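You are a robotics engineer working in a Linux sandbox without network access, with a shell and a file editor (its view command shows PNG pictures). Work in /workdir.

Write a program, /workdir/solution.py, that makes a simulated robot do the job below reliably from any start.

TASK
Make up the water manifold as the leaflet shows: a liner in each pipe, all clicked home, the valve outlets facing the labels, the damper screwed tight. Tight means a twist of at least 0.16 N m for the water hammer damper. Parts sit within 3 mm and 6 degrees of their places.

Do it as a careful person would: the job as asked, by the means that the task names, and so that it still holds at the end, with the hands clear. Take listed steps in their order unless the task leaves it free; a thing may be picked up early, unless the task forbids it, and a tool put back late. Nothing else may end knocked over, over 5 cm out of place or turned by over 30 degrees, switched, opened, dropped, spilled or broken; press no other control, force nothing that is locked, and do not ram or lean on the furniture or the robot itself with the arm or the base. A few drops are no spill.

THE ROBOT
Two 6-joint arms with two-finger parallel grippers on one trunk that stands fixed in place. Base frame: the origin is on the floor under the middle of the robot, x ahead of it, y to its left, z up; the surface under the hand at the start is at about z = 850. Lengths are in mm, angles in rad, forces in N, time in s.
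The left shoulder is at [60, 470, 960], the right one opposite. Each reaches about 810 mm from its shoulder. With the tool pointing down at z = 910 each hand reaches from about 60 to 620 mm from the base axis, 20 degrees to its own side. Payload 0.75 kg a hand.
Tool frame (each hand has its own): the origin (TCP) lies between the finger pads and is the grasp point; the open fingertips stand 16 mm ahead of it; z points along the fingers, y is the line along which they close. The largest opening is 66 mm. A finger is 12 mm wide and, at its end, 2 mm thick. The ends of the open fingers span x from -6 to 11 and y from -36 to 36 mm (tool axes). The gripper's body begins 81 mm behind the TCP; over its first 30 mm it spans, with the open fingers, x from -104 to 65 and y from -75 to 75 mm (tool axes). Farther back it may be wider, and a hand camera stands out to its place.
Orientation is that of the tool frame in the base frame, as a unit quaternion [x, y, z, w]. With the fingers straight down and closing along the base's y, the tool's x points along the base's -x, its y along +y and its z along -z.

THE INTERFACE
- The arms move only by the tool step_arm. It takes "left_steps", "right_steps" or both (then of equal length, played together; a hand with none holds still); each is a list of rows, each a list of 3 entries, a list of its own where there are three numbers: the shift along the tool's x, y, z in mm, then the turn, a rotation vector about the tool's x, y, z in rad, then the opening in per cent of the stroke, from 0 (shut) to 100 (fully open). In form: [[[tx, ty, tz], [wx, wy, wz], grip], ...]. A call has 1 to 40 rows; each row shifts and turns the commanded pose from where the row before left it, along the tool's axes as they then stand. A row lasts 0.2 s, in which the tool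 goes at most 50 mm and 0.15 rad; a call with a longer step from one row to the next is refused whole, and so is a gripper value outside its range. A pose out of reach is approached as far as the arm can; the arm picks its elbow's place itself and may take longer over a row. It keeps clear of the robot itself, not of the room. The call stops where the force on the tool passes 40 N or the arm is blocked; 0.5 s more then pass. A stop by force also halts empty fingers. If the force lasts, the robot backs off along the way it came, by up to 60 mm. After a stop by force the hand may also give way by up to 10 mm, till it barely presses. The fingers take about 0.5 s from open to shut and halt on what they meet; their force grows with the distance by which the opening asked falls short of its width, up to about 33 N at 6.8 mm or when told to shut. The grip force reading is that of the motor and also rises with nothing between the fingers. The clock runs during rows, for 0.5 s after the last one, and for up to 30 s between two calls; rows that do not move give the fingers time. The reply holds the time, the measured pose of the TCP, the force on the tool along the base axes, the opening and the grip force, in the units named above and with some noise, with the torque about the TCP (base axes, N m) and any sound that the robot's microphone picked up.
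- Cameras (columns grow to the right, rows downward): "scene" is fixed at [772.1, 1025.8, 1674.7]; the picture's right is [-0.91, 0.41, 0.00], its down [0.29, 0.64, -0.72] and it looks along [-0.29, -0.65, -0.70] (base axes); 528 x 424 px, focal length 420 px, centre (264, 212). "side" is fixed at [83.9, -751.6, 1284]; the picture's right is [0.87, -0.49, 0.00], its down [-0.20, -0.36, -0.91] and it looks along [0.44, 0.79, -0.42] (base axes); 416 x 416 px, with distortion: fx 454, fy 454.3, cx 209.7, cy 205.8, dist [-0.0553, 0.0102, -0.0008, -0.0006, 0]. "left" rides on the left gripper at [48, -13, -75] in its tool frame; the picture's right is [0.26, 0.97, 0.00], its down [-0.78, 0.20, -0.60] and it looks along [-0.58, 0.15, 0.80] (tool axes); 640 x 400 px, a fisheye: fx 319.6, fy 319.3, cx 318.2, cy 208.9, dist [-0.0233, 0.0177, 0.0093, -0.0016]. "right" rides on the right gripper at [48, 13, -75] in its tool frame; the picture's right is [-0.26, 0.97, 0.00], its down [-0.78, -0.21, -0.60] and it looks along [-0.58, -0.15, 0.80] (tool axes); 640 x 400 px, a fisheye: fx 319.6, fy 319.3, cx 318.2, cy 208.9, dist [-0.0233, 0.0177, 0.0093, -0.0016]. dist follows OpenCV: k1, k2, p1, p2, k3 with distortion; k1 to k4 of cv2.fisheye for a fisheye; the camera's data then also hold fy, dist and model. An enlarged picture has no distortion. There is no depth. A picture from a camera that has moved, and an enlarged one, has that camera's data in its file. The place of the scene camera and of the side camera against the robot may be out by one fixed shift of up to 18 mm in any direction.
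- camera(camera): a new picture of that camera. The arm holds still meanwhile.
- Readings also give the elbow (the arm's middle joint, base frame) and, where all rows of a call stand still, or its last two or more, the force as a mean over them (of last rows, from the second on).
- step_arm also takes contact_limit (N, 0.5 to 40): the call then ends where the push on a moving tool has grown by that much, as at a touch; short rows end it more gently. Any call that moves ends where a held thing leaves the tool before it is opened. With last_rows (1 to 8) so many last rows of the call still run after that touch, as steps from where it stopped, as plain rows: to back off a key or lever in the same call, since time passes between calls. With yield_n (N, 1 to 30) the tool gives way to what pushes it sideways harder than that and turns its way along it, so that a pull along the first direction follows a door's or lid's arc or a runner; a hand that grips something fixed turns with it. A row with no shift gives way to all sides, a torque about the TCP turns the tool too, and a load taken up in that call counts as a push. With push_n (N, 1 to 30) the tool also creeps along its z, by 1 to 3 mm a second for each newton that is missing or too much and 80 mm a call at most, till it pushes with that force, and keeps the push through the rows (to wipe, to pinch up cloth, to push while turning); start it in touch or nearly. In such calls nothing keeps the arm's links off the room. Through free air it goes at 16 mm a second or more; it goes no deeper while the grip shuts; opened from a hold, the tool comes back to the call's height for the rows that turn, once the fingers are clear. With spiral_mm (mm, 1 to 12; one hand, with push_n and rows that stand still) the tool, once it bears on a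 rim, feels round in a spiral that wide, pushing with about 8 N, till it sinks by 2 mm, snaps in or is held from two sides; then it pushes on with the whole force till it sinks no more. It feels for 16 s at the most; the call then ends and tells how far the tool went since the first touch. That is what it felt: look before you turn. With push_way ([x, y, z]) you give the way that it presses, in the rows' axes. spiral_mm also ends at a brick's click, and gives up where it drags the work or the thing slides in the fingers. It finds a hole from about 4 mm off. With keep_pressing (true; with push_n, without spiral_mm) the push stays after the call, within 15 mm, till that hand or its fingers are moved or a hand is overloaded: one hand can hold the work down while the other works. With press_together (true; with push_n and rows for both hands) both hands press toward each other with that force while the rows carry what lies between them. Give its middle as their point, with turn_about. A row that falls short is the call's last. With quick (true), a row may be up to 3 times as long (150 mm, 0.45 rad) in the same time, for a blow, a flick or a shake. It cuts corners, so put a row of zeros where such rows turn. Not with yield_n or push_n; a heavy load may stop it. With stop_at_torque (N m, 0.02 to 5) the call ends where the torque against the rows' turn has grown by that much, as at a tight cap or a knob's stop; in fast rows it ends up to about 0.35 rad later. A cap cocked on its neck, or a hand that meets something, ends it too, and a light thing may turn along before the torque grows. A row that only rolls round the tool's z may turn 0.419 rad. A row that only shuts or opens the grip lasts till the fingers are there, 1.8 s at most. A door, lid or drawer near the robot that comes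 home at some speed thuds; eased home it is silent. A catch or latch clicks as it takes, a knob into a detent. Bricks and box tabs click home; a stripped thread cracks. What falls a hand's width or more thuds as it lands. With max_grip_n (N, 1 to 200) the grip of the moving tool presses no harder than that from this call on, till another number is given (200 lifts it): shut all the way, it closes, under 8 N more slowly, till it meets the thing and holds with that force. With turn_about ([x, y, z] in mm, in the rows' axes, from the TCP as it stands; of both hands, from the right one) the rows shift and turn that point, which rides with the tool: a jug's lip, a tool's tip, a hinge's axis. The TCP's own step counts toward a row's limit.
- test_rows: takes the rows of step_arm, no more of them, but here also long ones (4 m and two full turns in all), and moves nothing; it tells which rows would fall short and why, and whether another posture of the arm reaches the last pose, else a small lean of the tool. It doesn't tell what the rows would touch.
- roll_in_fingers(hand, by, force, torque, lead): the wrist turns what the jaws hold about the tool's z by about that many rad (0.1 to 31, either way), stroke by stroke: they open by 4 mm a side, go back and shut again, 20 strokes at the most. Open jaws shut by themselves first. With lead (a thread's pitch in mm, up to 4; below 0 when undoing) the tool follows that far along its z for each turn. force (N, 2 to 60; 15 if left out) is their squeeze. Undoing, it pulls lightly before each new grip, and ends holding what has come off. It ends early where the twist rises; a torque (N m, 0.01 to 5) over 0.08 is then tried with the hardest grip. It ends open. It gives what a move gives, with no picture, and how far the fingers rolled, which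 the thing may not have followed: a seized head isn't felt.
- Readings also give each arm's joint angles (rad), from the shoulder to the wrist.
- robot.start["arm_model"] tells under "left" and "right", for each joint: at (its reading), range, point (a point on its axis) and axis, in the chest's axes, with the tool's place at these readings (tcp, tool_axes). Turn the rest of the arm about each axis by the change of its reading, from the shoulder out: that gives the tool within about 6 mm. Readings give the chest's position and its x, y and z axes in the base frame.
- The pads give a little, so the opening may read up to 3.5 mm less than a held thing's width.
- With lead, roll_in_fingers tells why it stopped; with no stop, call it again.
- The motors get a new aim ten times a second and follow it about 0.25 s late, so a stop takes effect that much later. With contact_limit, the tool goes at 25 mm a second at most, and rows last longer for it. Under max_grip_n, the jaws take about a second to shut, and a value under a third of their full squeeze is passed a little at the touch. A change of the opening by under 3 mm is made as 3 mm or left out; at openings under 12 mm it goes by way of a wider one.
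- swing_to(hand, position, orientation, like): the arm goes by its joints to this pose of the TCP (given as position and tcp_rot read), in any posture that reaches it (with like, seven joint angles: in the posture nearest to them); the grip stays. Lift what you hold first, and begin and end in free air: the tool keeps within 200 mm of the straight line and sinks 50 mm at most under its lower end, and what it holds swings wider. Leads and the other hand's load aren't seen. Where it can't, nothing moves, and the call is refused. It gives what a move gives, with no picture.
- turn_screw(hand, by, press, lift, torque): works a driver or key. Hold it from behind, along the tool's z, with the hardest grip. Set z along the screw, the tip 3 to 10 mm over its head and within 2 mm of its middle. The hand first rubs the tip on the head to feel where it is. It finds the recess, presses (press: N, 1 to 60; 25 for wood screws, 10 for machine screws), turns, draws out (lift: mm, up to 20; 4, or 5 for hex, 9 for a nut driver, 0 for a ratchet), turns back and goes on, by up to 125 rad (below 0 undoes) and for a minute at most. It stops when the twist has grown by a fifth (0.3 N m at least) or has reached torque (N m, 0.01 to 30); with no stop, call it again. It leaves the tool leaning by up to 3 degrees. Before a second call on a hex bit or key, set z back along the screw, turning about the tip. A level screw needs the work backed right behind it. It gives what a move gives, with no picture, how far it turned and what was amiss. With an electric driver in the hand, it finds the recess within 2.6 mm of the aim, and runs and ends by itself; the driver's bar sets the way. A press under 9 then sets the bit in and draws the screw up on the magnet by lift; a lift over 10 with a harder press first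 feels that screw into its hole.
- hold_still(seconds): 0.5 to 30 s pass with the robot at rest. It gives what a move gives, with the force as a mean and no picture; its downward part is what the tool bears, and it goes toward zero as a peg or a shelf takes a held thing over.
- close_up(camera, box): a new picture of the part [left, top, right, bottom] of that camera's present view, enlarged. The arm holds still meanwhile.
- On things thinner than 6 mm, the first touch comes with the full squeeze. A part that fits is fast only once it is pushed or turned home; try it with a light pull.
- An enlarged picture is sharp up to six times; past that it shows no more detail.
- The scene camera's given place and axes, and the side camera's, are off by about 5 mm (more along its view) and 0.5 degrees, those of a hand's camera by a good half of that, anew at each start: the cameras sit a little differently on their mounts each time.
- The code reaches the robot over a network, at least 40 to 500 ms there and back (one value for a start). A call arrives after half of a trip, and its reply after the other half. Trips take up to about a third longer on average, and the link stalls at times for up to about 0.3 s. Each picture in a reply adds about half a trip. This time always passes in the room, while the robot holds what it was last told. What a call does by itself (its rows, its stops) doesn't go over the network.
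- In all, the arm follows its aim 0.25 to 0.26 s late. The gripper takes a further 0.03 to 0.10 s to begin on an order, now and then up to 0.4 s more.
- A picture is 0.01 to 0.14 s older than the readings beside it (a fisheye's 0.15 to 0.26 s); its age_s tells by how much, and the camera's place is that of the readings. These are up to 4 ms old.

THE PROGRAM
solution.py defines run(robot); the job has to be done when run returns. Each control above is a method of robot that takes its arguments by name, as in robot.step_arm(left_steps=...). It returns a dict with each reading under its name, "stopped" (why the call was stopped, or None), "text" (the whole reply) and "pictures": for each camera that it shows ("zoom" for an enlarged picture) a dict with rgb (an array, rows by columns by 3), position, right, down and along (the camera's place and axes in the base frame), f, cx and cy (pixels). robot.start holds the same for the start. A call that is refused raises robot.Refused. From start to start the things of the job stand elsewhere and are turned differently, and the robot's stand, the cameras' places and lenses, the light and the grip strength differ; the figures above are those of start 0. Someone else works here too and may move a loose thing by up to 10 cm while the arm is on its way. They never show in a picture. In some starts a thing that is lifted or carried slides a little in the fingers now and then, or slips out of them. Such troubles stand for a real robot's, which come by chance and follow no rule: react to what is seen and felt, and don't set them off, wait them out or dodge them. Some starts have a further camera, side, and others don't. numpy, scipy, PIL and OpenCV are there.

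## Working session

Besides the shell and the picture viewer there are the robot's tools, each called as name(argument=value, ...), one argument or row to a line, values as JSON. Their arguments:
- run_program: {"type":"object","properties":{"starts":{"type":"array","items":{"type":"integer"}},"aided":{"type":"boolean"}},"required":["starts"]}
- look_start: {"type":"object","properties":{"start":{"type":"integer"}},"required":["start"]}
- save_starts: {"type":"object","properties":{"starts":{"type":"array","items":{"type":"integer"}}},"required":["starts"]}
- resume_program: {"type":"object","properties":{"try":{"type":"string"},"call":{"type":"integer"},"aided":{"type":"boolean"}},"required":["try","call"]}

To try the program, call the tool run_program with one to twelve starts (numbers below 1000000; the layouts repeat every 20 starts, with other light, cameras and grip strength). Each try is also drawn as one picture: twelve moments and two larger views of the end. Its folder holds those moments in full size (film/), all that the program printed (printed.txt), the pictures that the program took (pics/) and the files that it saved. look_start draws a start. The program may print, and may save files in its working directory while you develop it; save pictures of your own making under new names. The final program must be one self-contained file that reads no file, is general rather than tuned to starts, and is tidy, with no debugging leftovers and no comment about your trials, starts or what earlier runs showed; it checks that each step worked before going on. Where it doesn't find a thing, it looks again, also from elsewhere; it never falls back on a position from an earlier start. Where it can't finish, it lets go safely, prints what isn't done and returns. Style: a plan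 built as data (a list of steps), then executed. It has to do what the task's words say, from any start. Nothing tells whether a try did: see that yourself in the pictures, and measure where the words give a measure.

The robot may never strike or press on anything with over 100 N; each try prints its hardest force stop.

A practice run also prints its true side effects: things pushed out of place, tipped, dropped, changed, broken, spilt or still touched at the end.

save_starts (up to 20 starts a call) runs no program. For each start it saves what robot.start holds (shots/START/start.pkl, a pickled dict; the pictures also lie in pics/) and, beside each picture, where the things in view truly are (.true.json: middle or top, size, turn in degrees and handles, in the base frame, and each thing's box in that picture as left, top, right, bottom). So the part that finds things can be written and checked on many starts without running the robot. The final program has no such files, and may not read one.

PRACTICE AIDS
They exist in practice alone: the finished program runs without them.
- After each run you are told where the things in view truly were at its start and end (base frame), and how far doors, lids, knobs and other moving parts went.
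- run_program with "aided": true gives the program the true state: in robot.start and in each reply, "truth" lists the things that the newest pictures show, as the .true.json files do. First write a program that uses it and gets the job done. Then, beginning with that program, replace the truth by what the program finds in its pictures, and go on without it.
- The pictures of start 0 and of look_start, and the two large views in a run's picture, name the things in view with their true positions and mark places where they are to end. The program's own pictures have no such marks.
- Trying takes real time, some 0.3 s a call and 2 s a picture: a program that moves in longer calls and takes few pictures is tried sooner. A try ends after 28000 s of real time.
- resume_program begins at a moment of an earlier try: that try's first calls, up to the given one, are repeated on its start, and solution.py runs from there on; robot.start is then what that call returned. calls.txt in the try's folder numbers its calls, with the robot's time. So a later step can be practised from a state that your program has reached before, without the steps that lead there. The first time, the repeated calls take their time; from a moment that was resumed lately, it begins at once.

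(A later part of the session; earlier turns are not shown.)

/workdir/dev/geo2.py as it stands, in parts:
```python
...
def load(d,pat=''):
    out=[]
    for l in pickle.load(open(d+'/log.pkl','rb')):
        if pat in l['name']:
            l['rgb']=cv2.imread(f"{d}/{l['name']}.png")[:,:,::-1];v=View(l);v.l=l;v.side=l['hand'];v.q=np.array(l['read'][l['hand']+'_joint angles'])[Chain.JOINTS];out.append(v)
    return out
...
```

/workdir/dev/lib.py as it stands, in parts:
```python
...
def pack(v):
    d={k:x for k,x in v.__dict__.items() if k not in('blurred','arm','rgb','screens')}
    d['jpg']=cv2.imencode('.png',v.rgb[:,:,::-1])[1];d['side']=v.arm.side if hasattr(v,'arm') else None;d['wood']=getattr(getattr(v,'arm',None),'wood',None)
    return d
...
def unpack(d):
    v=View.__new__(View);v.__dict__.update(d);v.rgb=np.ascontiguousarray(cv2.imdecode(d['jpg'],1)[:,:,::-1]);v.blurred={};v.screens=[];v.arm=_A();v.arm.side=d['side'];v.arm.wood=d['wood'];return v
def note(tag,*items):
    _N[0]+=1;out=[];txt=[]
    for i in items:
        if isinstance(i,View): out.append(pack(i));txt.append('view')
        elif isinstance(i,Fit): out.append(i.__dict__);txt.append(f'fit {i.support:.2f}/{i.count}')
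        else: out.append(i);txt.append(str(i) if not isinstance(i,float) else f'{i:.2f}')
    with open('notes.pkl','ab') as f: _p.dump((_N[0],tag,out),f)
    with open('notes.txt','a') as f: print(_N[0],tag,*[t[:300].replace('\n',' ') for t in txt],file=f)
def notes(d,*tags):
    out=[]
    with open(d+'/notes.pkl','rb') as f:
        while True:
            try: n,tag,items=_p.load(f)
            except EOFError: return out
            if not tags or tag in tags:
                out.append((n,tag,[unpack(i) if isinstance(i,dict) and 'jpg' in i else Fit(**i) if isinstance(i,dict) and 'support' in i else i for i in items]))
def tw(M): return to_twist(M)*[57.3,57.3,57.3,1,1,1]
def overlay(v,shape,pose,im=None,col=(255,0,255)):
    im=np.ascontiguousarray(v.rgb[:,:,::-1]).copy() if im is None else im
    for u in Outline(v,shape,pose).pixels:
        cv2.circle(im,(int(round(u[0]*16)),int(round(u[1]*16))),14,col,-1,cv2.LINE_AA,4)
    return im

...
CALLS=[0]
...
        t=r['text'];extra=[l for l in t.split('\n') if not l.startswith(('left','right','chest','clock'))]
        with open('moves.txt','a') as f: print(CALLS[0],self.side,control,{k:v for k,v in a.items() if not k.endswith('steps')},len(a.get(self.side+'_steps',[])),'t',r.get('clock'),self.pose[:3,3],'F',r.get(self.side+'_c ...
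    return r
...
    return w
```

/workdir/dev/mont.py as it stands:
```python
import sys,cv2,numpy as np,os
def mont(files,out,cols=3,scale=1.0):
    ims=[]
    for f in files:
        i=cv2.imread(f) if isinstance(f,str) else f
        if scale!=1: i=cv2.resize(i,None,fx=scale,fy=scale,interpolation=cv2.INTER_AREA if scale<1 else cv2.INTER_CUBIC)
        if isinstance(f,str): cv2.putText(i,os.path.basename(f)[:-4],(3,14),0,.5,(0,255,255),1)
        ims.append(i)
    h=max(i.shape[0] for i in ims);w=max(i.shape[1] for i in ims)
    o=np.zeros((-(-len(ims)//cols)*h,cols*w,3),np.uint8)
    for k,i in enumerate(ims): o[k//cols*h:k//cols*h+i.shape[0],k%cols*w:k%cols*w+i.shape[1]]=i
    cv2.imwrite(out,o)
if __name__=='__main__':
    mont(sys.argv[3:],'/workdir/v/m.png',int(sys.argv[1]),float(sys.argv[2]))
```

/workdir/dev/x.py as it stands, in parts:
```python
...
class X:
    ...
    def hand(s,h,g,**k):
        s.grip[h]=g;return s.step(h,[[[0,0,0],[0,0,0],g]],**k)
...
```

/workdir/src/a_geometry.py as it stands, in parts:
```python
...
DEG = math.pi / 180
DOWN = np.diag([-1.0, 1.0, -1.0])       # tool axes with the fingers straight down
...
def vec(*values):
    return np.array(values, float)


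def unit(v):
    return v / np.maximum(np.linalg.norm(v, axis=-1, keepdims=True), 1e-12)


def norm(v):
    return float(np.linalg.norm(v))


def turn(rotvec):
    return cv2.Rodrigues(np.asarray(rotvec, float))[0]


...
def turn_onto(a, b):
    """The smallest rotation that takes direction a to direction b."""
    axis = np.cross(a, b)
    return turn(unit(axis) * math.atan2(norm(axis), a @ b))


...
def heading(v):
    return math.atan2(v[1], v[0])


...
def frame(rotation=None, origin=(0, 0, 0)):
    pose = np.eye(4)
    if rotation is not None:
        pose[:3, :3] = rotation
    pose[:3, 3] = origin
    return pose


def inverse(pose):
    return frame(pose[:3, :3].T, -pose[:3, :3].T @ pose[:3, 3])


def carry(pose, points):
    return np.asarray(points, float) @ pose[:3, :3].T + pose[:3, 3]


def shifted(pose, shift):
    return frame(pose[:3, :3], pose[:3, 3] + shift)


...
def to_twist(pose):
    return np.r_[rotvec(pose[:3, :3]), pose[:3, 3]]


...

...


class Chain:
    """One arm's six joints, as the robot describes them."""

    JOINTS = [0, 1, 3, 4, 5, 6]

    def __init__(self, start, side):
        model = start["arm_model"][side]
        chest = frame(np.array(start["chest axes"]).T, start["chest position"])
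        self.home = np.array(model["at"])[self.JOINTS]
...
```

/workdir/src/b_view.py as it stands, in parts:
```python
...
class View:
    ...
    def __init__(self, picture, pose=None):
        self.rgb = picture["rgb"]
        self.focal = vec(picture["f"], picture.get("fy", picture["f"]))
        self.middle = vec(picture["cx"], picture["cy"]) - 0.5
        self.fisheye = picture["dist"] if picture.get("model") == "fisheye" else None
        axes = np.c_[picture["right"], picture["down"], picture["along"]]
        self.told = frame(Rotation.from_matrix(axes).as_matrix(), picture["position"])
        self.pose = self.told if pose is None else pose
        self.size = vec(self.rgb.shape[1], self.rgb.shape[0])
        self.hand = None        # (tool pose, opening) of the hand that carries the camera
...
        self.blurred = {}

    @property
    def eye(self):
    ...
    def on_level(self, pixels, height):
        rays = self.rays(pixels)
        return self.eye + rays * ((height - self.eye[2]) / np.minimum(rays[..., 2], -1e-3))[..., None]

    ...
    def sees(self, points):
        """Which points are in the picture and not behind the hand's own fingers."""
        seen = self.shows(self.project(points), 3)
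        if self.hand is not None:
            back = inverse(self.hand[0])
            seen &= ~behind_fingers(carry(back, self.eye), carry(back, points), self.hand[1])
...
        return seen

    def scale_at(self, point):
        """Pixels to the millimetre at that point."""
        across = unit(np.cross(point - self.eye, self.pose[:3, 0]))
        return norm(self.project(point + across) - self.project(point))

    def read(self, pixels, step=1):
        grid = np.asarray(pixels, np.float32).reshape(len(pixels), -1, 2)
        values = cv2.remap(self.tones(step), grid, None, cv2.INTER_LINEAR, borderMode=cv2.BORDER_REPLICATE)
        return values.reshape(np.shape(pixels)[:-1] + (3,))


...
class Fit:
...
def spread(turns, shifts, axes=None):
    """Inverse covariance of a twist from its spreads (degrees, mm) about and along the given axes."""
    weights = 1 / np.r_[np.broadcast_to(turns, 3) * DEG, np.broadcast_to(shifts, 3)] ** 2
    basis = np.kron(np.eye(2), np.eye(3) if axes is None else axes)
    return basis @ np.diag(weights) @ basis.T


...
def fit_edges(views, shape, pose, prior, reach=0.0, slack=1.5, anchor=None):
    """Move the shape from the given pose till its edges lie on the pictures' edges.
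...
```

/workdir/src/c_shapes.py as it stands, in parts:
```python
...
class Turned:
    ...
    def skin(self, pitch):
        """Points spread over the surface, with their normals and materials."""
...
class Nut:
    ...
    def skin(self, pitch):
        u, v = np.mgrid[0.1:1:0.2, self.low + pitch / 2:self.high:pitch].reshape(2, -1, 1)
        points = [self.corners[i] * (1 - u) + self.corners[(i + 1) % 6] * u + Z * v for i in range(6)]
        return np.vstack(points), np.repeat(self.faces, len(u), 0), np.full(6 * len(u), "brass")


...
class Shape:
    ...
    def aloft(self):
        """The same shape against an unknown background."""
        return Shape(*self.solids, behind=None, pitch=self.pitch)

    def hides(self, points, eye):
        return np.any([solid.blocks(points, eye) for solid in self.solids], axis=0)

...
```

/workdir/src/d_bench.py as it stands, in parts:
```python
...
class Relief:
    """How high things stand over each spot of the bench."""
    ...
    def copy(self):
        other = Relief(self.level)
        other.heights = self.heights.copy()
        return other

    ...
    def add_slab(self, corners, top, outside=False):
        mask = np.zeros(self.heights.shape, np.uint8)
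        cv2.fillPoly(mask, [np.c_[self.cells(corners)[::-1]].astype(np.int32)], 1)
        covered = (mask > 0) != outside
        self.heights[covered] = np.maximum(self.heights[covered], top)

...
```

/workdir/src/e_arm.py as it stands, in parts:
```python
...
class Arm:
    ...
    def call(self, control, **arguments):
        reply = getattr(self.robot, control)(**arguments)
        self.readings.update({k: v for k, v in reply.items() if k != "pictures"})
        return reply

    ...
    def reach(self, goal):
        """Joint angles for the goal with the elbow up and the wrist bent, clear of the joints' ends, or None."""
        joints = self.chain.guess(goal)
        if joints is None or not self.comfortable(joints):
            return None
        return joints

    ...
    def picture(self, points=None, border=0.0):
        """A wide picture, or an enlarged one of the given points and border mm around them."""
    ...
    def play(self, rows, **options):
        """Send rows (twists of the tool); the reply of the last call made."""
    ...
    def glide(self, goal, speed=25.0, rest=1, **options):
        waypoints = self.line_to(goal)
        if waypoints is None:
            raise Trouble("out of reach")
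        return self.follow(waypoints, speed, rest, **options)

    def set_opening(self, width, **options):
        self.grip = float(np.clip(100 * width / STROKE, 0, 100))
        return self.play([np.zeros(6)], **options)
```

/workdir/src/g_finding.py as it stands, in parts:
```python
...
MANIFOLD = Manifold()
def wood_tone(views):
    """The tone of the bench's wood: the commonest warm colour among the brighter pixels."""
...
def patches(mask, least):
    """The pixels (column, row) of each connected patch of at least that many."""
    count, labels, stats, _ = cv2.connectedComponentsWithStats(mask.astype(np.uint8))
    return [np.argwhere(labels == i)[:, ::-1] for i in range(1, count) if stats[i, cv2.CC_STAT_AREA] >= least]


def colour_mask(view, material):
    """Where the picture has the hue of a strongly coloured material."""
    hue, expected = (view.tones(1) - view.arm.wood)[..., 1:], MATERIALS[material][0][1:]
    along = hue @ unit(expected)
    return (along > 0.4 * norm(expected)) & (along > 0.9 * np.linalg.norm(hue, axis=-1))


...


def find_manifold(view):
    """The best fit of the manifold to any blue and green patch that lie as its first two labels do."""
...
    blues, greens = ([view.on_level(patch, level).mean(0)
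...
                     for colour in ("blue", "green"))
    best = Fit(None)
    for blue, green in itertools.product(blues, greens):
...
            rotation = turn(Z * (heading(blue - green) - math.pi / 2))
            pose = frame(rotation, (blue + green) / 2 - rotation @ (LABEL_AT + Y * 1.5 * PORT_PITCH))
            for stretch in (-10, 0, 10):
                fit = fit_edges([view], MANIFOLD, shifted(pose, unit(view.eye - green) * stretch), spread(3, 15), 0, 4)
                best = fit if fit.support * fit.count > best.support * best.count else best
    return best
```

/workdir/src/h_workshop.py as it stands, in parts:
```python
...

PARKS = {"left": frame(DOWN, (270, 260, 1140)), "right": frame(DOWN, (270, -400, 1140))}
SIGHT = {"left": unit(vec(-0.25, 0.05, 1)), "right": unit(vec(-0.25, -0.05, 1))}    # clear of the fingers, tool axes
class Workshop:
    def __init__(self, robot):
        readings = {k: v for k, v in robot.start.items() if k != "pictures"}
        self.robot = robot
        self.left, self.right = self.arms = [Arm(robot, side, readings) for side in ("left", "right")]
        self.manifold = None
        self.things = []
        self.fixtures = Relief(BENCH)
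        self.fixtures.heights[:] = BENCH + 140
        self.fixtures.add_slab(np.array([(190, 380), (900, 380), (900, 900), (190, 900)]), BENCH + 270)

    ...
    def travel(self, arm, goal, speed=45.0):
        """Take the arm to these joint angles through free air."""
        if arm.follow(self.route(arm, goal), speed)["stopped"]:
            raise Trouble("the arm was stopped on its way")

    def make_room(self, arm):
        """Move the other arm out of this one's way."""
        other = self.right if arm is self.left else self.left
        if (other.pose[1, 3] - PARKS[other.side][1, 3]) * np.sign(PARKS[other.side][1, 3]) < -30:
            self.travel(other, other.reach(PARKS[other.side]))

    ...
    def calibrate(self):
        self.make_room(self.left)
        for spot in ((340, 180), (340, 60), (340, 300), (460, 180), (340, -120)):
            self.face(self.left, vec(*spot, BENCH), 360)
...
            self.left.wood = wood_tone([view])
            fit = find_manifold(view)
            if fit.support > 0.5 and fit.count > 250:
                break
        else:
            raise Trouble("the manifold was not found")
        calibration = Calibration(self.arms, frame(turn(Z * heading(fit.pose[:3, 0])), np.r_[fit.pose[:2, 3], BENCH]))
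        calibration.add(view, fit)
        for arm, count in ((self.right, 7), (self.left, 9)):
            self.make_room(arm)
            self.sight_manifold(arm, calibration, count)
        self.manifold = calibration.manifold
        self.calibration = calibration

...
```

```bash
cd /workdir; python3 - <<'E'
p='/workdir/src/g_finding.py';s=open(p).read()
a=s.index('def find_manifold');
s=s[:a]+'''def closed(mask, size):
    size = 2 * int(size / 2) + 1
    return cv2.morphologyEx(mask.astype(np.uint8), cv2.MORPH_CLOSE, cv2.getStructuringElement(cv2.MORPH_ELLIPSE, (size, size)))


def find_manifold(view):
    """The best fit of the manifold to any blue and green patch that lie as its first two labels do."""
    level = BENCH + LABEL_AT[2]
    scale = view.scale_at(view.on_level(view.size / 2, level))
    blues, greens = ([view.on_level(patch, level).mean(0)
                      for patch in patches(closed(colour_mask(view, colour), 14 * scale), 100 * scale ** 2)]
                     for colour in ("blue", "green"))
    best = Fit(None)
    for blue, green in itertools.product(blues, greens):
        if abs(norm(blue - green) - PORT_PITCH) < 18:
            rotation = turn(Z * (heading(blue - green) - math.pi / 2))
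            pose = frame(rotation, (blue + green) / 2 - rotation @ (LABEL_AT + Y * 1.5 * PORT_PITCH))
            for stretch in (-10, 0, 10):
                fit = fit_edges([view], MANIFOLD, shifted(pose, unit(view.eye - green) * stretch), spread(3, 15), 0, 4)
                best = fit if fit.support * fit.count > best.support * best.count else best
    return best
'''
s=s.replace("along > 0.45 * norm(expected)","along > 0.4 * norm(expected)")
open(p,'w').write(s)
p='/workdir/src/h_workshop.py';s=open(p).read()
s=s.replace('''            view = self.left.picture()
            self.left.wood = wood_tone([view])
''','''            view = self.left.picture(circle(vec(*spot, BENCH), 170))
            self.left.wood = wood_tone([view])
''').replace("(150, 400), (900, 400), (900, 900), (150, 900)]), BENCH + 240","(190, 380), (900, 380), (900, 900), (190, 900)]), BENCH + 270")
s=s.replace('frame(DOWN, (270, 300, 1140))','frame(DOWN, (270, 260, 1140))')
open(p,'w').write(s)
p='/workdir/src/a_geometry.py';s=open(p).read()
s=s.replace('''class Chain:''','''def circle(middle, radius, count=12):
    around = np.arange(count) * 2 * math.pi / count
    return middle + radius * np.c_[np.cos(around), np.sin(around), 0 * around]


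class Chain:''')
open(p,'w').write(s)
p='/workdir/src/b_view.py';s=open(p).read()
s=s.replace('''        self.blurred = {}

    @property''','''        self.screens = []       # things that hide what is behind them, as (shape, pose)
        self.blurred = {}

    @property''').replace('''self.hand[1])
        return seen''','''self.hand[1])
        for shape, pose in self.screens:
            seen &= ~shape.hides(carry(inverse(pose), points), carry(inverse(pose), self.eye))
        return seen''')
open(p,'w').write(s)
p='/workdir/dev/lib.py';s=open(p).read()
s=s.replace("not in('blurred','arm','rgb')","not in('blurred','arm','rgb','screens')").replace("v.blurred={};","v.blurred={};v.screens=[];")
s+='''
_call=Arm.call
CALLS=[0]
def _counted(self,control,**a):
    r=_call(self,control,**a);CALLS[0]+=1
    if control not in('camera','close_up','test_rows'):
        t=r['text'];extra=[l for l in t.split('\\n') if not l.startswith(('left','right','chest','clock'))]
        with open('moves.txt','a') as f: print(CALLS[0],self.side,control,{k:v for k,v in a.items() if not k.endswith('steps')},len(a.get(self.side+'_steps',[])),'t',r.get('clock'),self.pose[:3,3],'F',r.get(self.side+'_contact_force'),'op',r.get(self.side+'_opening'),r.get(self.side+'_grasp_force'),'STOP '+str(r['stopped']) if r['stopped'] else '',' | '.join(extra)[:400],file=f)
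    return r
Arm.call=_counted
import copyreg as _c
def checkpoint(w,name):
    rb=w.robot;w.robot=None
    for a in w.arms: a.robot=None
    _p.dump((CALLS[0],w),open(f'cp_{name}.pkl','wb'));note('checkpoint',name,CALLS[0]);w.robot=rb
    for a in w.arms: a.robot=rb
def restore(robot,path):
    CALLS[0],w=_p.load(open(path,'rb'));w.robot=robot
    for a in w.arms: a.robot=robot
    w.left.readings.update({k:v for k,v in robot.start.items() if k not in('pictures',)})
    for t in w.things: t.shape=SHAPES[t.kind]
    return w
'''
open(p,'w').write(s)
E
cat > dev/exp.py <<'E'
"""helpers for physics experiments on start 0"""
from lib import *
@dataclass(eq=False)
class Thing:
    kind:str; pose:np.ndarray; holder:object=None; seat:np.ndarray=None; port:str=None
    def __post_init__(s): s.shape=SHAPES[s.kind]
import lib; lib.Thing=Thing
def setup(robot):
    w=Workshop(robot)
    w.manifold=frame(turn(Z*-4.3*DEG),[322.7,146.0,850.5])
    for a,o,t in((w.left,[0.92,0.13,-0.51,-2.59,1.88,-1.53],[-0.11,-0.42,-0.23,-0.15,-1.67,-1.88]),(w.right,[1.45,0.38,-0.22,-3.24,0.46,3.52],[0.01,-0.15,0.01,-3.43,0.52,-0.49])):
        a.offsets=vec(*o)*DEG;a.twist=vec(*t)*[DEG,DEG,DEG,1,1,1];a.wood=vec(5.25,.3,.5)
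    w.fixtures=Relief(850.5)
    L=frame(turn(Z*4.5*DEG),[248.5,440.5,850])
    for x in range(0,152,4): w.fixtures.add_slab(carry(L,[(x,0,0),(x+8,0,0),(x+8,440,0),(x,440,0)]),850+x*268/148+8)
    w.fixtures.add_slab(carry(w.manifold,[(-15,-165,0),(15,-165,0),(15,165,0),(-15,165,0)]),925)
    def up(k,x,y,z=0): w.things.append(Thing(k,frame(None,[x,y,850.5+z])))
    def ly(k,x,y,hd,roll=0):
        sh=SHAPES[k];R=turn(Z*hd*DEG)@turn(Y*math.pi/2)@turn(Z*roll*DEG);w.things.append(Thing(k,frame(R,vec(x,y,850.5+sh.radius)-R[:,2]*sh.length/2)))
    up('long pipe',396,403,6);up('short pipe',352,403,6);up('short pipe',308,403,6)
    for p in((410,156),(405,259),(503,159),(464,165)): up('liner',*p)
    up('blue wheel',414,95);up('green wheel',320,-373);up('yellow wheel',304,-86)
    ly('valve',376,-298,8,90);ly('valve',280,-192,-19,90);ly('stop end',387,-374,16);ly('damper',375,-188,-44)
    return w
def settle(arm,goal,tol=.5,tries=6,log=True):
    for i in range(tries):
        e=to_twist(inverse(arm.pose)@goal)
        if log: note('settle',i,goal[:3,3]-arm.pose[:3,3],e[:3]/DEG)
        if norm(e[3:])<tol and norm(e[:3])<.8*DEG: break
        arm.play([e])
def top_grasp(t,at,yaw,lean=0):
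    """tool pose over an upright thing"""
    return frame(turn(Z*yaw)@turn(Y*lean)@DOWN,carry(t.pose,Z*at))
def look_fit(arm,t,prior,reach=6,shape=None,tag='look'):
    shape=shape or t.shape
    v=arm.picture(carry(t.pose,shape.skin[0][::9]),reach+3)
    f=fit_edges([v],shape,t.pose,prior,reach,1.5);note(tag,v,f,t.kind,tw(inverse(t.pose)@f.pose));return f
def pick(w,arm,t,G,width,back=45,force=None):
    w.make_room(arm)
    arm.grip=100*min(66,width+16)/66
    rel=inverse(t.pose)@G
    w.travel(arm,arm.reach(shifted(G,Z*back-G[:3,0]*12)))
    f=look_fit(arm,t,spread((.3,.3,5) if t.pose[2,2]>.9 else 3,(6,6,2) if t.pose[2,2]>.9 else 6))
    d=carry(f.pose,rel[:3,3])-G[:3,3];t.pose=f.pose
    G=shifted(G,d) if t.pose[2,2]>.9 else f.pose@rel
    arm.glide(shifted(G,Z*22));settle(arm,shifted(G,Z*22),1,3)
    arm.glide(G,12);settle(arm,G,1,3)
    arm.set_opening(0,**({'max_grip_n':force} if force else {}))
    t.holder=arm;arm.held=t;t.seat=inverse(arm.pose)@t.pose;note('gripped',t.kind,arm.opening,arm.read('grasp_force'),tw(t.seat))
def in_hand(arm):
    t=arm.held;t.pose=arm.pose@t.seat
    f=look_fit(arm,t,spread(3,2),2,t.shape.aloft(),'in hand');t.seat=inverse(arm.pose)@f.pose;note('seat',t.seat[:3,3],t.seat[:3,2]);return f
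def truth(arm,kind):
    r=arm.call('camera',camera='scene')
    note('truth',[(x['name'],x.get('middle'),x.get('size')) for x in r['truth'] if kind in x['name']])
E
python3 - <<'E'
import json
print(json.load(open('/workdir/shots/0/pics/000_scene.true.json'))[:2] if isinstance(json.load(open('/workdir/shots/0/pics/000_scene.true.json')),list) else json.load(open('/workdir/shots/0/pics/000_scene.true.json')))
E
cat > solution.py <<'E'
import sys; sys.path.insert(0,'/workdir/dev')
from exp import *
def run(robot):
    w=setup(robot);a=w.left;t=w.things[0]
    pick(w,a,t,top_grasp(t,122,-50*DEG),15)
    a.glide(shifted(a.pose,Z*50),15);in_hand(a)
    port=w.manifold@frame(None,(0,60,75))
    G=frame(turn(Z*-30*DEG)@DOWN);R=turn_onto(G[:3,:3]@t.seat[:3,2],Z)@G[:3,:3]
    G=frame(R,port[:3,3]-R@t.seat[:3,3])
    w.travel(a,a.reach(shifted(G,Z*25-G[:3,0]*18)))
    in_hand(a)
    c=Thing('liner',w.manifold@frame(None,(0,60,0)))
    v=a.picture(circle(port[:3,3],20));v.screens=[(t.shape,a.pose@t.seat)]
    f=fit_edges([v],MANIFOLD.collet,c.pose,spread(.1,(4,4,1)),5,1.5);note('port',v,f,tw(inverse(c.pose)@f.pose))
    P=carry(f.pose,Z*75)
    R=turn_onto(G[:3,:3]@t.seat[:3,2],Z)@G[:3,:3];G=frame(R,P-R@t.seat[:3,3])
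    a.glide(shifted(G,Z*8));settle(a,shifted(G,Z*4),.3,8)
    note('pic',a.picture(circle(P,20)))
    w.G=G;checkpoint(w,'hover')
    for i in range(14):
        a.play([np.r_[0,0,0,R.T@vec(0,0,-3)]]);note('down',a.pose[:3,3]-G[:3,3],a.read('contact_force'))
    note('pic',a.picture(circle(P,20)))
    a.set_opening(30);a.glide(shifted(a.pose,Z*50));t.pose=shifted(frame(),P-Z*22);look_fit(a,t,spread(1,5),8)
E
```

```text
{'time_s': 0.0, 'things': [{'name': 'brass manifold', 'centre': [319.0, 145.0, 887.0], 'size': [330.0, 96.0, 75.0], 'yaw': -95.0, 'tilt': 0, 'foot_top_z': [850.0, 925.0], 'box': [248, 132, 318, 215]}, {'name': 'pipe liner', 'centre': [410.0, 156.0, 863.0], 'size': [14.0, 14.0, 27.0], 'yaw': 29.0, 'tilt': 0, 'foot_top_z': [850.0, 877.0], 'box': [251, 178, 256, 187]}, {'name': 'pipe liner', 'centre': [405.0, 259.0, 863.0], 'size': [14.0, 14.0, 27.0], 'yaw': -145.0, 'tilt': 0, 'foot_top_z': [850.0, 877.0], 'box': [268, 199, 273, 209]}, {'name': 'pipe liner', 'centre': [503.0, 159.0, 863.0], 'size': [14.0, 14.0, 27.0], 'yaw': -51.0, 'tilt': 0, 'foot_top_z': [850.0, 877.0], 'box': [222, 187, 227, 196]}, {'name': 'pipe liner', 'centre': [464.0, 165.0, 863.0], 'size': [14.0, 14.0, 27.0], 'yaw': 20.0, 'tilt': 0, 'foot_top_z': [850.0, 877.0], 'box': [235, 184, 240, 194]}, {'name': 'short pipe', 'centre': [352.0, 403.0, 898.0], 'size': [15.0, 15.0, 84.0], 'yaw': -90.0, 'tilt': 0, 'foot_top_z': [856.0, 940.0], 'box': [310, 210, 318, 232]}, {'name': 'appliance valve', 'centre': [409.0, -61.0, 862.0], 'size': [25.0, 42.0, 62.0], 'yaw': 99.0, 'tilt': 90, 'foot_top_z': [848.0, 876.0], 'box': [218, 136, 237, 150]}, {'name': 'blue handwheel', 'centre': [414.0, 95.0, 861.0], 'size': [34.0, 34.0, 23.0], 'yaw': 179.0, 'tilt': 0, 'foot_top_z': [850.0, 873.0], 'box': [239, 166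, 250, 176]}, {'name': 'long pipe', 'centre': [396.0, 403.0, 920.0], 'size': [15.0, 15.0, 128.0], 'yaw': -90.0, 'tilt': 0, 'foot_top_z': [856.0, 984.0], 'box': [295, 202, 303, 237]}, {'name': 'appliance valve', 'centre': [282.0, -184.0, 862.0], 'size': [25.0, 42.0, 62.0], 'yaw': 71.0, 'tilt': 90, 'foot_top_z': [848.0, 876.0], 'box': [240, 111, 258, 123]}, {'name': 'green handwheel', 'centre': [320.0, -373.0, 861.0], 'size': [34.0, 34.0, 23.0], 'yaw': -109.0, 'tilt': 0, 'foot_top_z': [850.0, 873.0], 'box': [216, 90, 225, 98]}, {'name': 'short pipe', 'centre': [308.0, 403.0, 898.0], 'size': [15.0, 15.0, 84.0], 'yaw': -90.0, 'tilt': 0, 'foot_top_z': [856.0, 940.0], 'box': [325, 205, 333, 226]}, {'name': 'appliance valve', 'centre': [376.0, -290.0, 862.0], 'size': [25.0, 42.0, 62.0], 'yaw': 98.0, 'tilt': 90, 'foot_top_z': [848.0, 876.0], 'box': [205, 101, 222, 114]}, {'name': 'yellow handwheel', 'centre': [304.0, -86.0, 861.0], 'size': [34.0, 34.0, 23.0], 'yaw': 0.0, 'tilt': 0, 'foot_top_z': [850.0, 873.0], 'box': [249, 127, 259, 137]}, {'name': 'pipe stub', 'centre': [418.0, 309.0, 857.0], 'size': [15.0, 15.0, 58.0], 'yaw': 179.0, 'tilt': 90, 'foot_top_z': [850.0, 865.0], 'box': [263, 213, 284, 224]}, {'name': 'stop end', 'centre': [387.0, -374.0, 862.0], 'size': [25.0, 25.0, 32.0], 'yaw': 106.0, 'tilt': 88, 'foot_top_z': [849.0, 875.0], 'box': [199, 94, 209, 103]}]}
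```

run_program(
  starts=[0],
  aided=true,
)

```text
start 0: the program ran to its end; ended at 42 s after 43 calls; force stops 0; side effects: none; picture: runs/010_start0/film.png
truly, at the start (base frame, mm): brass manifold middle [319.0, 145.0, 887.0], turned -95.0 degrees; pipe liner middle [410.0, 156.0, 863.0], turned 29.0 degrees; pipe liner middle [405.0, 259.0, 863.0], turned -145.0 degrees; pipe liner middle [503.0, 159.0, 863.0], turned -51.0 degrees; pipe liner middle [464.0, 165.0, 863.0], turned 20.0 degrees; short pipe middle [352.0, 403.0, 898.0], turned -90.0 degrees; appliance valve middle [409.0, -61.0, 862.0], turned 99.0 degrees; blue handwheel middle [414.0, 95.0, 861.0], turned 179.0 degrees; long pipe middle [396.0, 403.0, 920.0], turned -90.0 degrees; appliance valve middle [282.0, -184.0, 862.0], turned 71.0 degrees; green handwheel middle [320.0, -373.0, 861.0], turned -109.0 degrees; short pipe middle [308.0, 403.0, 898.0], turned -90.0 degrees; appliance valve middle [376.0, -290.0, 862.0], turned 98.0 degrees; yellow handwheel middle [304.0, -86.0, 861.0], turned 0.0 degrees; pipe stub middle [418.0, 309.0, 857.0], turned 179.0 degrees; stop end middle [387.0, -374.0, 862.0], turned 106.0 degrees
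truly, at the end (base frame, mm): brass manifold middle [319.0, 145.0, 887.0], turned -95.0 degrees; pipe liner middle [410.0, 156.0, 863.0], turned 29.0 degrees; pipe liner middle [405.0, 259.0, 863.0], turned -145.0 degrees; pipe liner middle [503.0, 159.0, 863.0], turned -51.0 degrees; pipe liner middle [464.0, 165.0, 863.0], turned 20.0 degrees; short pipe middle [352.0, 403.0, 898.0], turned -90.0 degrees; appliance valve middle [409.0, -61.0, 862.0], turned 99.0 degrees; blue handwheel middle [414.0, 95.0, 861.0], turned 179.0 degrees; long pipe middle [332.0, 204.0, 968.0], turned -67.0 degrees; appliance valve middle [282.0, -184.0, 862.0], turned 71.0 degrees; green handwheel middle [320.0, -373.0, 861.0], turned -109.0 degrees; short pipe middle [308.0, 403.0, 898.0], turned -90.0 degrees; appliance valve middle [376.0, -290.0, 862.0], turned 98.0 degrees; yellow handwheel middle [304.0, -86.0, 861.0], turned 0.0 degrees; pipe stub middle [418.0, 309.0, 857.0], turned 179.0 degrees; stop end middle [387.0, -374.0, 862.0], turned 106.0 degrees
```

```bash
cd /workdir; d=$(ls -d runs/* | tail -1); echo $d; cat $d/notes.txt; cut -c1-260 $d/moves.txt | tail -32
```

```text
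runs/010_start0
1 look view fit 0.68/410 long pipe [-0.08  0.12 -0.03 -5.35  1.66  0.21]
2 settle 0 [-0.15  1.77 -0.37] [-0.21 -0.01 -0.32]
3 settle 1 [0.45 0.05 0.52] [-0.22 -0.01 -0.22]
4 settle 0 [ 0.48 -1.13 -4.78] [ 0.55  0.65 -0.02]
5 settle 1 [ 0.25 -1.09 -0.63] [0.25 0.29 0.11]
6 settle 2 [ 0.74 -1.11  2.62] [-0.2  -0.39 -0.  ]
7 gripped long pipe 13.60 33.20 [ 75.73 162.92   0.19  -1.18   1.04 119.9 ]
8 in hand view fit 0.86/335 long pipe [-0.1  -1.08 -0.01  0.55 -0.83  0.39]
9 seat [ -2.16   0.93 119.51] [ 0.02 -0.01 -1.  ]
10 in hand view fit 0.88/337 long pipe [-0.03  0.06 -0.    0.47 -0.08 -0.06]
11 seat [ -2.52   1.24 119.56] [ 0.02 -0.01 -1.  ]
12 port view fit 0.81/69 [-0.   -0.   -0.   -0.39 -0.47  0.04]
13 settle 0 [-2.79  2.72  0.07] [ 0.37 -0.71 -0.31]
14 settle 1 [0.09 1.09 0.15] [ 0.02 -0.25  0.02]
15 settle 2 [ 0.77  0.67 -0.01] [-0.14  0.03  0.  ]
16 settle 3 [ 0.99 -0.45  0.12] [-0.33  0.19 -0.01]
17 settle 4 [ 0.07 -1.33  0.17] [0.05 0.33 0.22]
18 settle 5 [ 0.48 -1.41 -1.54] [0.13 0.19 0.12]
19 settle 6 [-0.23 -0.39 -2.24] [0.06 0.33 0.02]
20 settle 7 [-0.03  0.18 -2.12] [-0.19  0.28  0.01]
21 pic view
22 checkpoint hover 25
23 down [-0.29 -1.19  2.64] [1.1, 0.0, 2.7]
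24 down [ 0.11 -1.61  0.74] [0.6, -1.3, 2.6]
25 down [ 0.71 -1.54 -1.35] [1.6, -0.5, 4.8]
26 down [ 0.73 -1.29 -5.33] [1.6, 0.2, 3.7]
27 down [ 0.94 -1.28 -8.53] [0.0, 1.8, 3.0]
28 down [  1.43  -1.92 -11.13] [1.1, 1.2, 5.8]
29 down [  1.35  -1.72 -14.33] [1.4, 0.8, 3.3]
30 down [  1.65  -2.02 -17.23] [1.3, 1.4, 4.3]
31 down [  1.54  -2.16 -20.65] [1.6, -0.3, 7.0]
32 down [  2.64  -2.65 -21.06] [2.4, -1.1, 12.9]
33 down [  2.63  -2.59 -21.09] [0.7, 0.1, 16.2]
34 down [  2.62  -2.52 -21.22] [0.6, -0.1, 18.8]
35 down [  2.62  -2.52 -21.35] [-0.1, 2.3, 23.1]
36 down [  2.73  -2.61 -21.48] [-1.4, 3.2, 27.3]
37 pic view
38 look view fit 0.58/416 long pipe [ 0.07  0.03 -0.   -1.05  0.22  1.58]
6 left step_arm {} 4 t 8.8 [390.42 405.96 983.49] F [3.0, -0.4, 2.5] op 31.2 0.0  
7 left step_arm {} 1 t 9.6 [390.65 405.92 979.33] F [-2.1, 0.8, 2.2] op 31.2 0.0  
8 left step_arm {} 1 t 10.5 [390.15 405.94 976.08] F [-6.8, 0.9, -2.4] op 31.2 0.0  
9 left step_arm {} 1 t 11.4 [389.81 404.78 976.53] F [-0.9, -0.1, -1.5] op 31.2 0.1  
10 left step_arm {} 1 t 12.5 [389.89 404.52 976.62] F [0.6, -0.2, -0.2] op 13.6 33.2  
11 left step_arm {} 6 t 14.4 [ 391.06  404.44 1021.22] F [0.2, 0.3, -5.0] op 13.6 32.3  
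13 left step_arm {} 7 t 16.8 [ 340.81  200.14 1075.73] F [-4.8, 4.8, -4.1] op 13.6 33.1  
16 left step_arm {} 4 t 19.0 [ 329.55  203.01 1049.06] F [7.0, -5.1, 3.3] op 13.6 33.7  
17 left step_arm {} 1 t 19.9 [ 326.68  204.65 1048.98] F [6.3, -6.2, 2.9] op 13.6 33.6  
18 left step_arm {} 1 t 20.8 [ 325.99  205.07 1049.14] F [6.3, -6.0, 2.3] op 13.6 32.9  
19 left step_arm {} 1 t 21.6 [ 325.78  206.18 1049.01] F [5.8, -4.8, 2.3] op 13.6 32.8  
20 left step_arm {} 1 t 22.5 [ 326.69  207.07 1048.97] F [-0.8, 0.8, -3.4] op 13.6 32.6  
21 left step_arm {} 1 t 23.4 [ 326.29  207.15 1050.67] F [-2.9, 3.3, -3.2] op 13.6 33.2  
22 left step_arm {} 1 t 24.3 [ 327.    206.13 1051.37] F [-5.4, 4.3, -3.6] op 13.6 32.8  
23 left step_arm {} 1 t 25.2 [ 326.8   205.55 1051.25] F [-2.7, 4.2, -0.3] op 13.6 33.1  
24 left step_arm {} 1 t 26.1 [ 326.2   205.56 1047.9 ] F [-5.2, 5.6, -4.1] op 13.6 33.5  
26 left step_arm {} 1 t 27.2 [ 326.48  204.55 1047.77] F [1.1, 0.0, 2.7] op 13.6 33.6  
27 left step_arm {} 1 t 28.1 [ 326.88  204.13 1045.87] F [0.6, -1.3, 2.6] op 13.6 32.7  
28 left step_arm {} 1 t 29.0 [ 327.48  204.19 1043.78] F [1.6, -0.5, 4.8] op 13.6 32.6  
29 left step_arm {} 1 t 29.9 [ 327.49  204.45 1039.8 ] F [1.6, 0.2, 3.7] op 13.6 33.1  
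30 left step_arm {} 1 t 30.7 [ 327.71  204.46 1036.6 ] F [0.0, 1.8, 3.0] op 13.6 33.1  
31 left step_arm {} 1 t 31.6 [ 328.2   203.82 1034.  ] F [1.1, 1.2, 5.8] op 13.6 32.4  
32 left step_arm {} 1 t 32.5 [ 328.11  204.02 1030.8 ] F [1.4, 0.8, 3.3] op 13.6 32.9  
33 left step_arm {} 1 t 33.4 [ 328.42  203.72 1027.9 ] F [1.3, 1.4, 4.3] op 13.6 33.0  
34 left step_arm {} 1 t 34.3 [ 328.31  203.58 1024.48] F [1.6, -0.3, 7.0] op 13.6 32.8  
35 left step_arm {} 1 t 35.2 [ 329.41  203.09 1024.07] F [2.4, -1.1, 12.9] op 13.6 32.8  
36 left step_arm {} 1 t 36.1 [ 329.4   203.14 1024.04] F [0.7, 0.1, 16.2] op 13.6 32.9  
37 left step_arm {} 1 t 37.0 [ 329.39  203.22 1023.91] F [0.6, -0.1, 18.8] op 13.6 33.1  
38 left step_arm {} 1 t 37.9 [ 329.39  203.22 1023.78] F [-0.1, 2.3, 23.1] op 13.6 33.4  
39 left step_arm {} 1 t 38.7 [ 329.5   203.13 1023.65] F [-1.4, 3.2, 27.3] op 13.6 33.2  
41 left step_arm {} 1 t 40.1 [ 327.61  201.06 1009.31] F [0.4, -0.7, 2.6] op 29.6 0.1  
42 left step_arm {} 5 t 41.8 [ 326.68  201.45 1052.35] F [-1.8, 1.9, -4.1] op 29.6 0.0  
```

```bash
cd /workdir; d=runs/010_start0; ls $d; sed -n 30,43p $d/calls.txt | cut -c1-300; cat > dev/show.py <<'E'
"""show.py RUN n n n ... : montage of noted views with their fits"""
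import sys;sys.path.insert(0,'/workdir/dev')
from lib import *
from mont import mont
d=sys.argv[1];sel=sys.argv[4:];outs=[]
for n,tag,it in notes(d):
    if (str(n) in sel or tag in sel) and it and isinstance(it[0],View):
        v=it[0];im=v.rgb[:,:,::-1].copy()
        if len(it)>1 and isinstance(it[1],Fit) and it[1].pose is not None:
            k=it[2] if len(it)>2 and isinstance(it[2],str) else None
            sh=SHAPES.get(k) or globals().get('OTHER',{}).get(k) or (MANIFOLD.collet if tag=='port' else MANIFOLD)
            im=overlay(v,sh,it[1].pose,im)
        cv2.putText(im,f'{n} {tag}',(5,25),0,.9,(0,255,255),2);outs.append(im)
mont(outs,'/workdir/v/m.png',int(sys.argv[2]),float(sys.argv[3]))
E
python3 dev/show.py $d 3 .8 1 8 12 21 37 38
```

```text
calls.txt
cp_hover.pkl
film
film.png
moves.txt
notes.pkl
notes.txt
pics
printed.txt
solution.py
30 30.7 s step_arm
31 31.6 s step_arm
32 32.5 s step_arm
33 33.4 s step_arm
34 34.3 s step_arm
35 35.2 s step_arm
36 36.1 s step_arm
37 37.0 s step_arm
38 37.9 s step_arm
39 38.7 s step_arm
40 38.9 s close_up
41 40.1 s step_arm
42 41.8 s step_arm
43 41.9 s close_up
```

View /workdir/v/m.png

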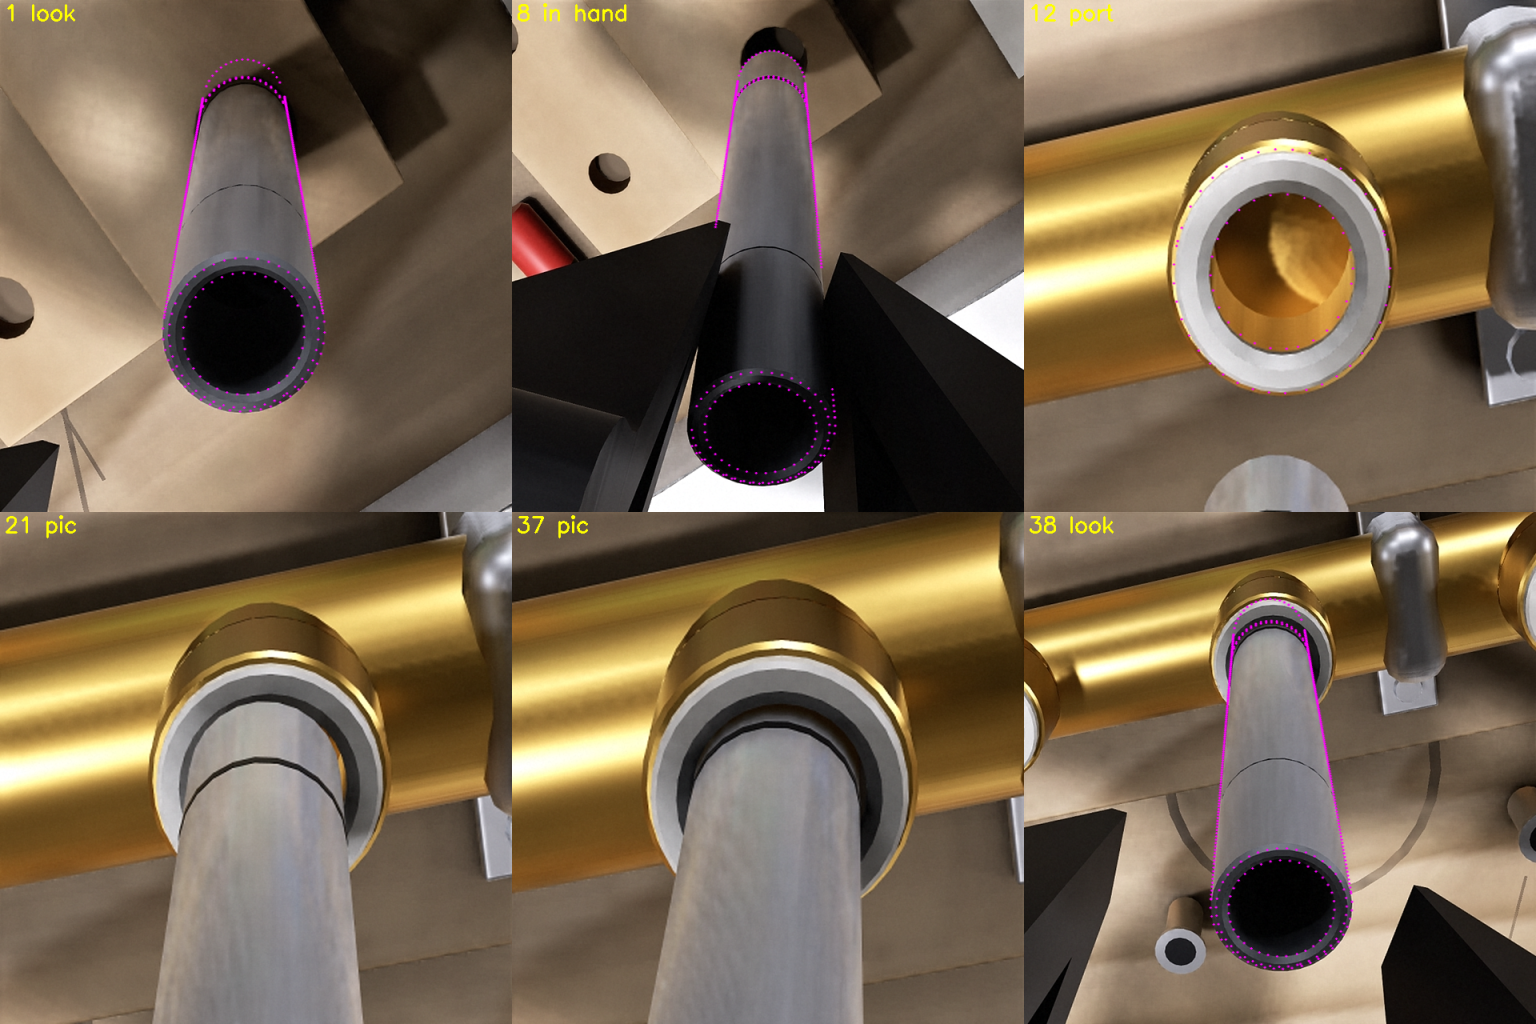

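```bash
cd /workdir; cat > solution.py <<'E'
import sys; sys.path.insert(0,'/workdir/dev')
from exp import *
def run(robot):
    w=restore(robot,'/workdir/runs/010_start0/cp_hover.pkl');a=w.left;G=w.G;R=G[:3,:3];t=a.held
    def up(d,n=1,**o):
        r=a.play([np.r_[0,0,0,R.T@vec(0,0,d)]]*n,**o);note('z',d,n,o,a.pose[:3,3]-G[:3,3],a.read('contact_force'),r['stopped'],[k for k in r if 'sound' in k or 'hear' in k]);return r
    print(robot.start['text'])
    for i in range(8): r=up(-3);print(r['text'][-150:] if i else r['text'])
    P=carry(G@t.seat,vec(0,0,0));note('pic',a.picture(circle(P,20)))
    r=up(0,5,push_n=30);print(r['text'])
    note('pic',a.picture(circle(P,20)))
    for i in range(8): up(3)
    note('pic',a.picture(circle(P,20)))
E
```

```text
(no output)
```

resume_program(
  try="010_start0",
  call=39,
  aided=true,
)

```text
start 0: the program ran to its end; ended at 56 s after 20 calls; force stops 1, the hardest at 40 N; side effects: manifold pipe washer is still touched; picture: runs/011_start0/film.png
truly, at the start (base frame, mm): brass manifold middle [319.0, 145.0, 887.0], turned -95.0 degrees; pipe liner middle [410.0, 156.0, 863.0], turned 29.0 degrees; pipe liner middle [405.0, 259.0, 863.0], turned -145.0 degrees; pipe liner middle [503.0, 159.0, 863.0], turned -51.0 degrees; pipe liner middle [464.0, 165.0, 863.0], turned 20.0 degrees; short pipe middle [352.0, 403.0, 898.0], turned -90.0 degrees; appliance valve middle [409.0, -61.0, 862.0], turned 99.0 degrees; blue handwheel middle [414.0, 95.0, 861.0], turned 179.0 degrees; long pipe middle [396.0, 403.0, 920.0], turned -90.0 degrees; appliance valve middle [282.0, -184.0, 862.0], turned 71.0 degrees; green handwheel middle [320.0, -373.0, 861.0], turned -109.0 degrees; short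 pipe middle [308.0, 403.0, 898.0], turned -90.0 degrees; appliance valve middle [376.0, -290.0, 862.0], turned 98.0 degrees; yellow handwheel middle [304.0, -86.0, 861.0], turned 0.0 degrees; pipe stub middle [418.0, 309.0, 857.0], turned 179.0 degrees; stop end middle [387.0, -374.0, 862.0], turned 106.0 degrees
truly, at the end (base frame, mm): brass manifold middle [319.0, 145.0, 887.0], turned -95.0 degrees; pipe liner middle [410.0, 156.0, 863.0], turned 29.0 degrees; pipe liner middle [405.0, 259.0, 863.0], turned -145.0 degrees; pipe liner middle [503.0, 159.0, 863.0], turned -51.0 degrees; pipe liner middle [464.0, 165.0, 863.0], turned 20.0 degrees; short pipe middle [352.0, 403.0, 898.0], turned -90.0 degrees; appliance valve middle [409.0, -61.0, 862.0], turned 99.0 degrees; blue handwheel middle [414.0, 95.0, 861.0], turned 179.0 degrees; long pipe middle [333.0, 202.0, 969.0], turned -66.0 degrees; appliance valve middle [282.0, -184.0, 862.0], turned 71.0 degrees; green handwheel middle [320.0, -373.0, 861.0], turned -109.0 degrees; short pipe middle [308.0, 403.0, 898.0], turned -90.0 degrees; appliance valve middle [376.0, -290.0, 862.0], turned 98.0 degrees; yellow handwheel middle [304.0, -86.0, 861.0], turned 0.0 degrees; pipe stub middle [418.0, 309.0, 857.0], turned 179.0 degrees; stop end middle [387.0, -374.0, 862.0], turned 106.0 degrees
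.061, 1.419, 0.271]
left_elbow: [117.2, 416.1, 1256.1]
right_position: [268.6, -394.8, 1140.2]
right_tcp_rot: [-0.024, 0.999, 0.028, -0.001]
right_contact_force: [1.6, 0.8, 0.2]
right_torque: [-0.02, -0.02, -0.04]
right_opening: 66.0
right_grasp_force: 0.0
right_joint angles: [0.297, -0.426, 0.0, 1.721, 0.056, 1.834, 0.264]
right_elbow: [-7.2, -490.0, 1258.0]
left joints allow a turn about the tool's z of: [3.316, -2.793]
chest position: [-0.6, 0.1, 960.1]
chest axes: [[1.0, 0.0, 0.0006], [0.0, 1.0, -0.0001], [-0.0006, 0.0001, 1.0]]
bout the tool's z of: [3.316, -2.793]
chest position: [-0.6, 0.1, 960.1]
chest axes: [[1.0, 0.0, 0.0006], [0.0, 1.0, -0.0001], [-0.0006, 0.0001, 1.0]]
bout the tool's z of: [3.316, -2.793]
chest position: [-0.6, 0.0, 959.9]
chest axes: [[1.0, 0.0, 0.0007], [0.0, 1.0, -0.0001], [-0.0007, 0.0001, 1.0]]
n row 1 (left hand): the force on the tool passed its limit at 40 N (the readings are from after the stop); the commanded pose is now the measured one
2.793]
chest position: [-0.1, -0.1, 959.9]
chest axes: [[1.0, 0.0, 0.0002], [0.0, 1.0, 0.0], [-0.0002, 0.0, 1.0]]
stops so far: 1, the hardest at 40 N

chest position: [-0.2, 0.0, 959.9]
chest axes: [[1.0, 0.0, 0.0002], [0.0, 1.0, -0.0001], [-0.0002, 0.0001, 1.0]]
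stops so far: 1, the hardest at 40 N

chest position: [-0.2, 0.0, 959.9]
chest axes: [[1.0, 0.0, 0.0003], [0.0, 1.0, -0.0001], [-0.0003, 0.0001, 1.0]]
stops so far: 1, the hardest at 40 N

chest position: [-0.4, 0.0, 959.9]
chest axes: [[1.0, 0.0, 0.0004], [0.0, 1.0, -0.0001], [-0.0004, 0.0001, 1.0]]
stops so far: 1, the hardest at 40 N
clock: 48.0
left_position: [331.6, 197.0, 1019.8]
left_tcp_rot: [0.242, 0.969, -0.048, 0.025]
left_contact_force: [-6.1, 7.6, 34.6]
left_mean force: [-6.44, 7.36, 30.77]
left_torque: [0.72, 0.23, -0.04]
left_opening: 13.6
left_grasp_force: 33.7
left_joint angles: [0.757, 0.033, 0.0, 1.669, 0.061, 1.349, 0.257]
left_elbow: [110.0, 421.9, 1258.1]
right_position: [268.4, -394.8, 1140.1]
right_tcp_rot: [-0.024, 0.999, 0.028, -0.002]
right_contact_force: [1.1, 1.4, 0.6]
right_mean force: [0.63, 0.21, 0.49]
right_torque: [-0.02, 0.01, -0.05]
right_opening: 66.0
right_grasp_force: 0.0
right_joint angles: [0.297, -0.426, 0.0, 1.721, 0.056, 1.834, 0.264]
right_elbow: [-7.2, -490.0, 1258.0]
left joints allow a turn about the tool's z of: [3.316, -2.793]
chest position: [-0.6, 0.0, 959.9]
chest axes: [[1.0, 0.0, 0.0007], [0.0, 1.0, -0.0001], [-0.0007, 0.0001, 1.0]]
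stops so far: 1, the hardest at 40 N
```

```bash
cd /workdir; d=$(ls -d runs/* | tail -1); echo $d; cat $d/notes.txt
```

```text
runs/011_start0
1 z -3 1 {} [  2.71  -2.84 -21.49] [-3.3, 5.7, 32.1] None []
2 z -3 1 {} [  2.8   -3.14 -22.62] [-4.9, 6.3, 32.9] None []
3 z -3 1 {} [  2.42  -3.63 -24.24] [-3.2, 6.3, 35.2] None []
4 z -3 1 {} [  1.78  -3.89 -23.78] [-1.1, -0.1, 4.3] stopped in row 1 (left hand): the force on the tool passed its limit at 40 N (the readings are from after the stop); the commanded pose is now the measured one []
5 z -3 1 {} [  1.89  -3.79 -23.77] [0.7, -0.1, 8.8] None []
6 z -3 1 {} [  2.    -3.67 -23.8 ] [0.3, 0.5, 12.2] None []
7 z -3 1 {} [  2.1   -3.39 -23.92] [-1.3, 1.6, 14.7] None []
8 z -3 1 {} [  2.2   -3.39 -23.93] [-3.9, 4.6, 18.9] None []
9 pic view
10 z 0 5 {'push_n': 30} [  3.46  -3.74 -24.25] [-6.1, 7.6, 34.6] None []
11 pic view
12 z 3 1 {} [  3.34  -3.86 -24.16] [-8.8, 8.9, 25.8] None []
13 z 3 1 {} [  2.87  -3.77 -24.13] [-8.8, 9.6, 17.9] None []
14 z 3 1 {} [  1.7   -3.74 -24.41] [-9.5, 8.5, 15.2] None []
15 z 3 1 {} [  1.71  -3.71 -24.37] [-7.9, 7.4, 11.1] None []
16 z 3 1 {} [  1.7   -3.84 -24.35] [-6.4, 5.9, 9.2] None []
17 z 3 1 {} [  1.62  -3.78 -24.23] [-4.9, 4.4, 4.3] None []
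18 z 3 1 {} [  2.09  -2.94 -23.83] [-4.8, 4.8, -0.1] None []
19 z 3 1 {} [  1.6   -2.15 -23.28] [-3.9, 4.3, -3.4] None []
20 pic view
```

```bash
cd /workdir; d=runs/011_start0; grep -iE "sound|click|heard|microphone" -r $d/printed.txt $d/moves.txt runs/010_start0/moves.txt | head; python3 dev/show.py $d 3 .8 pic
```

```text
(no output)
```

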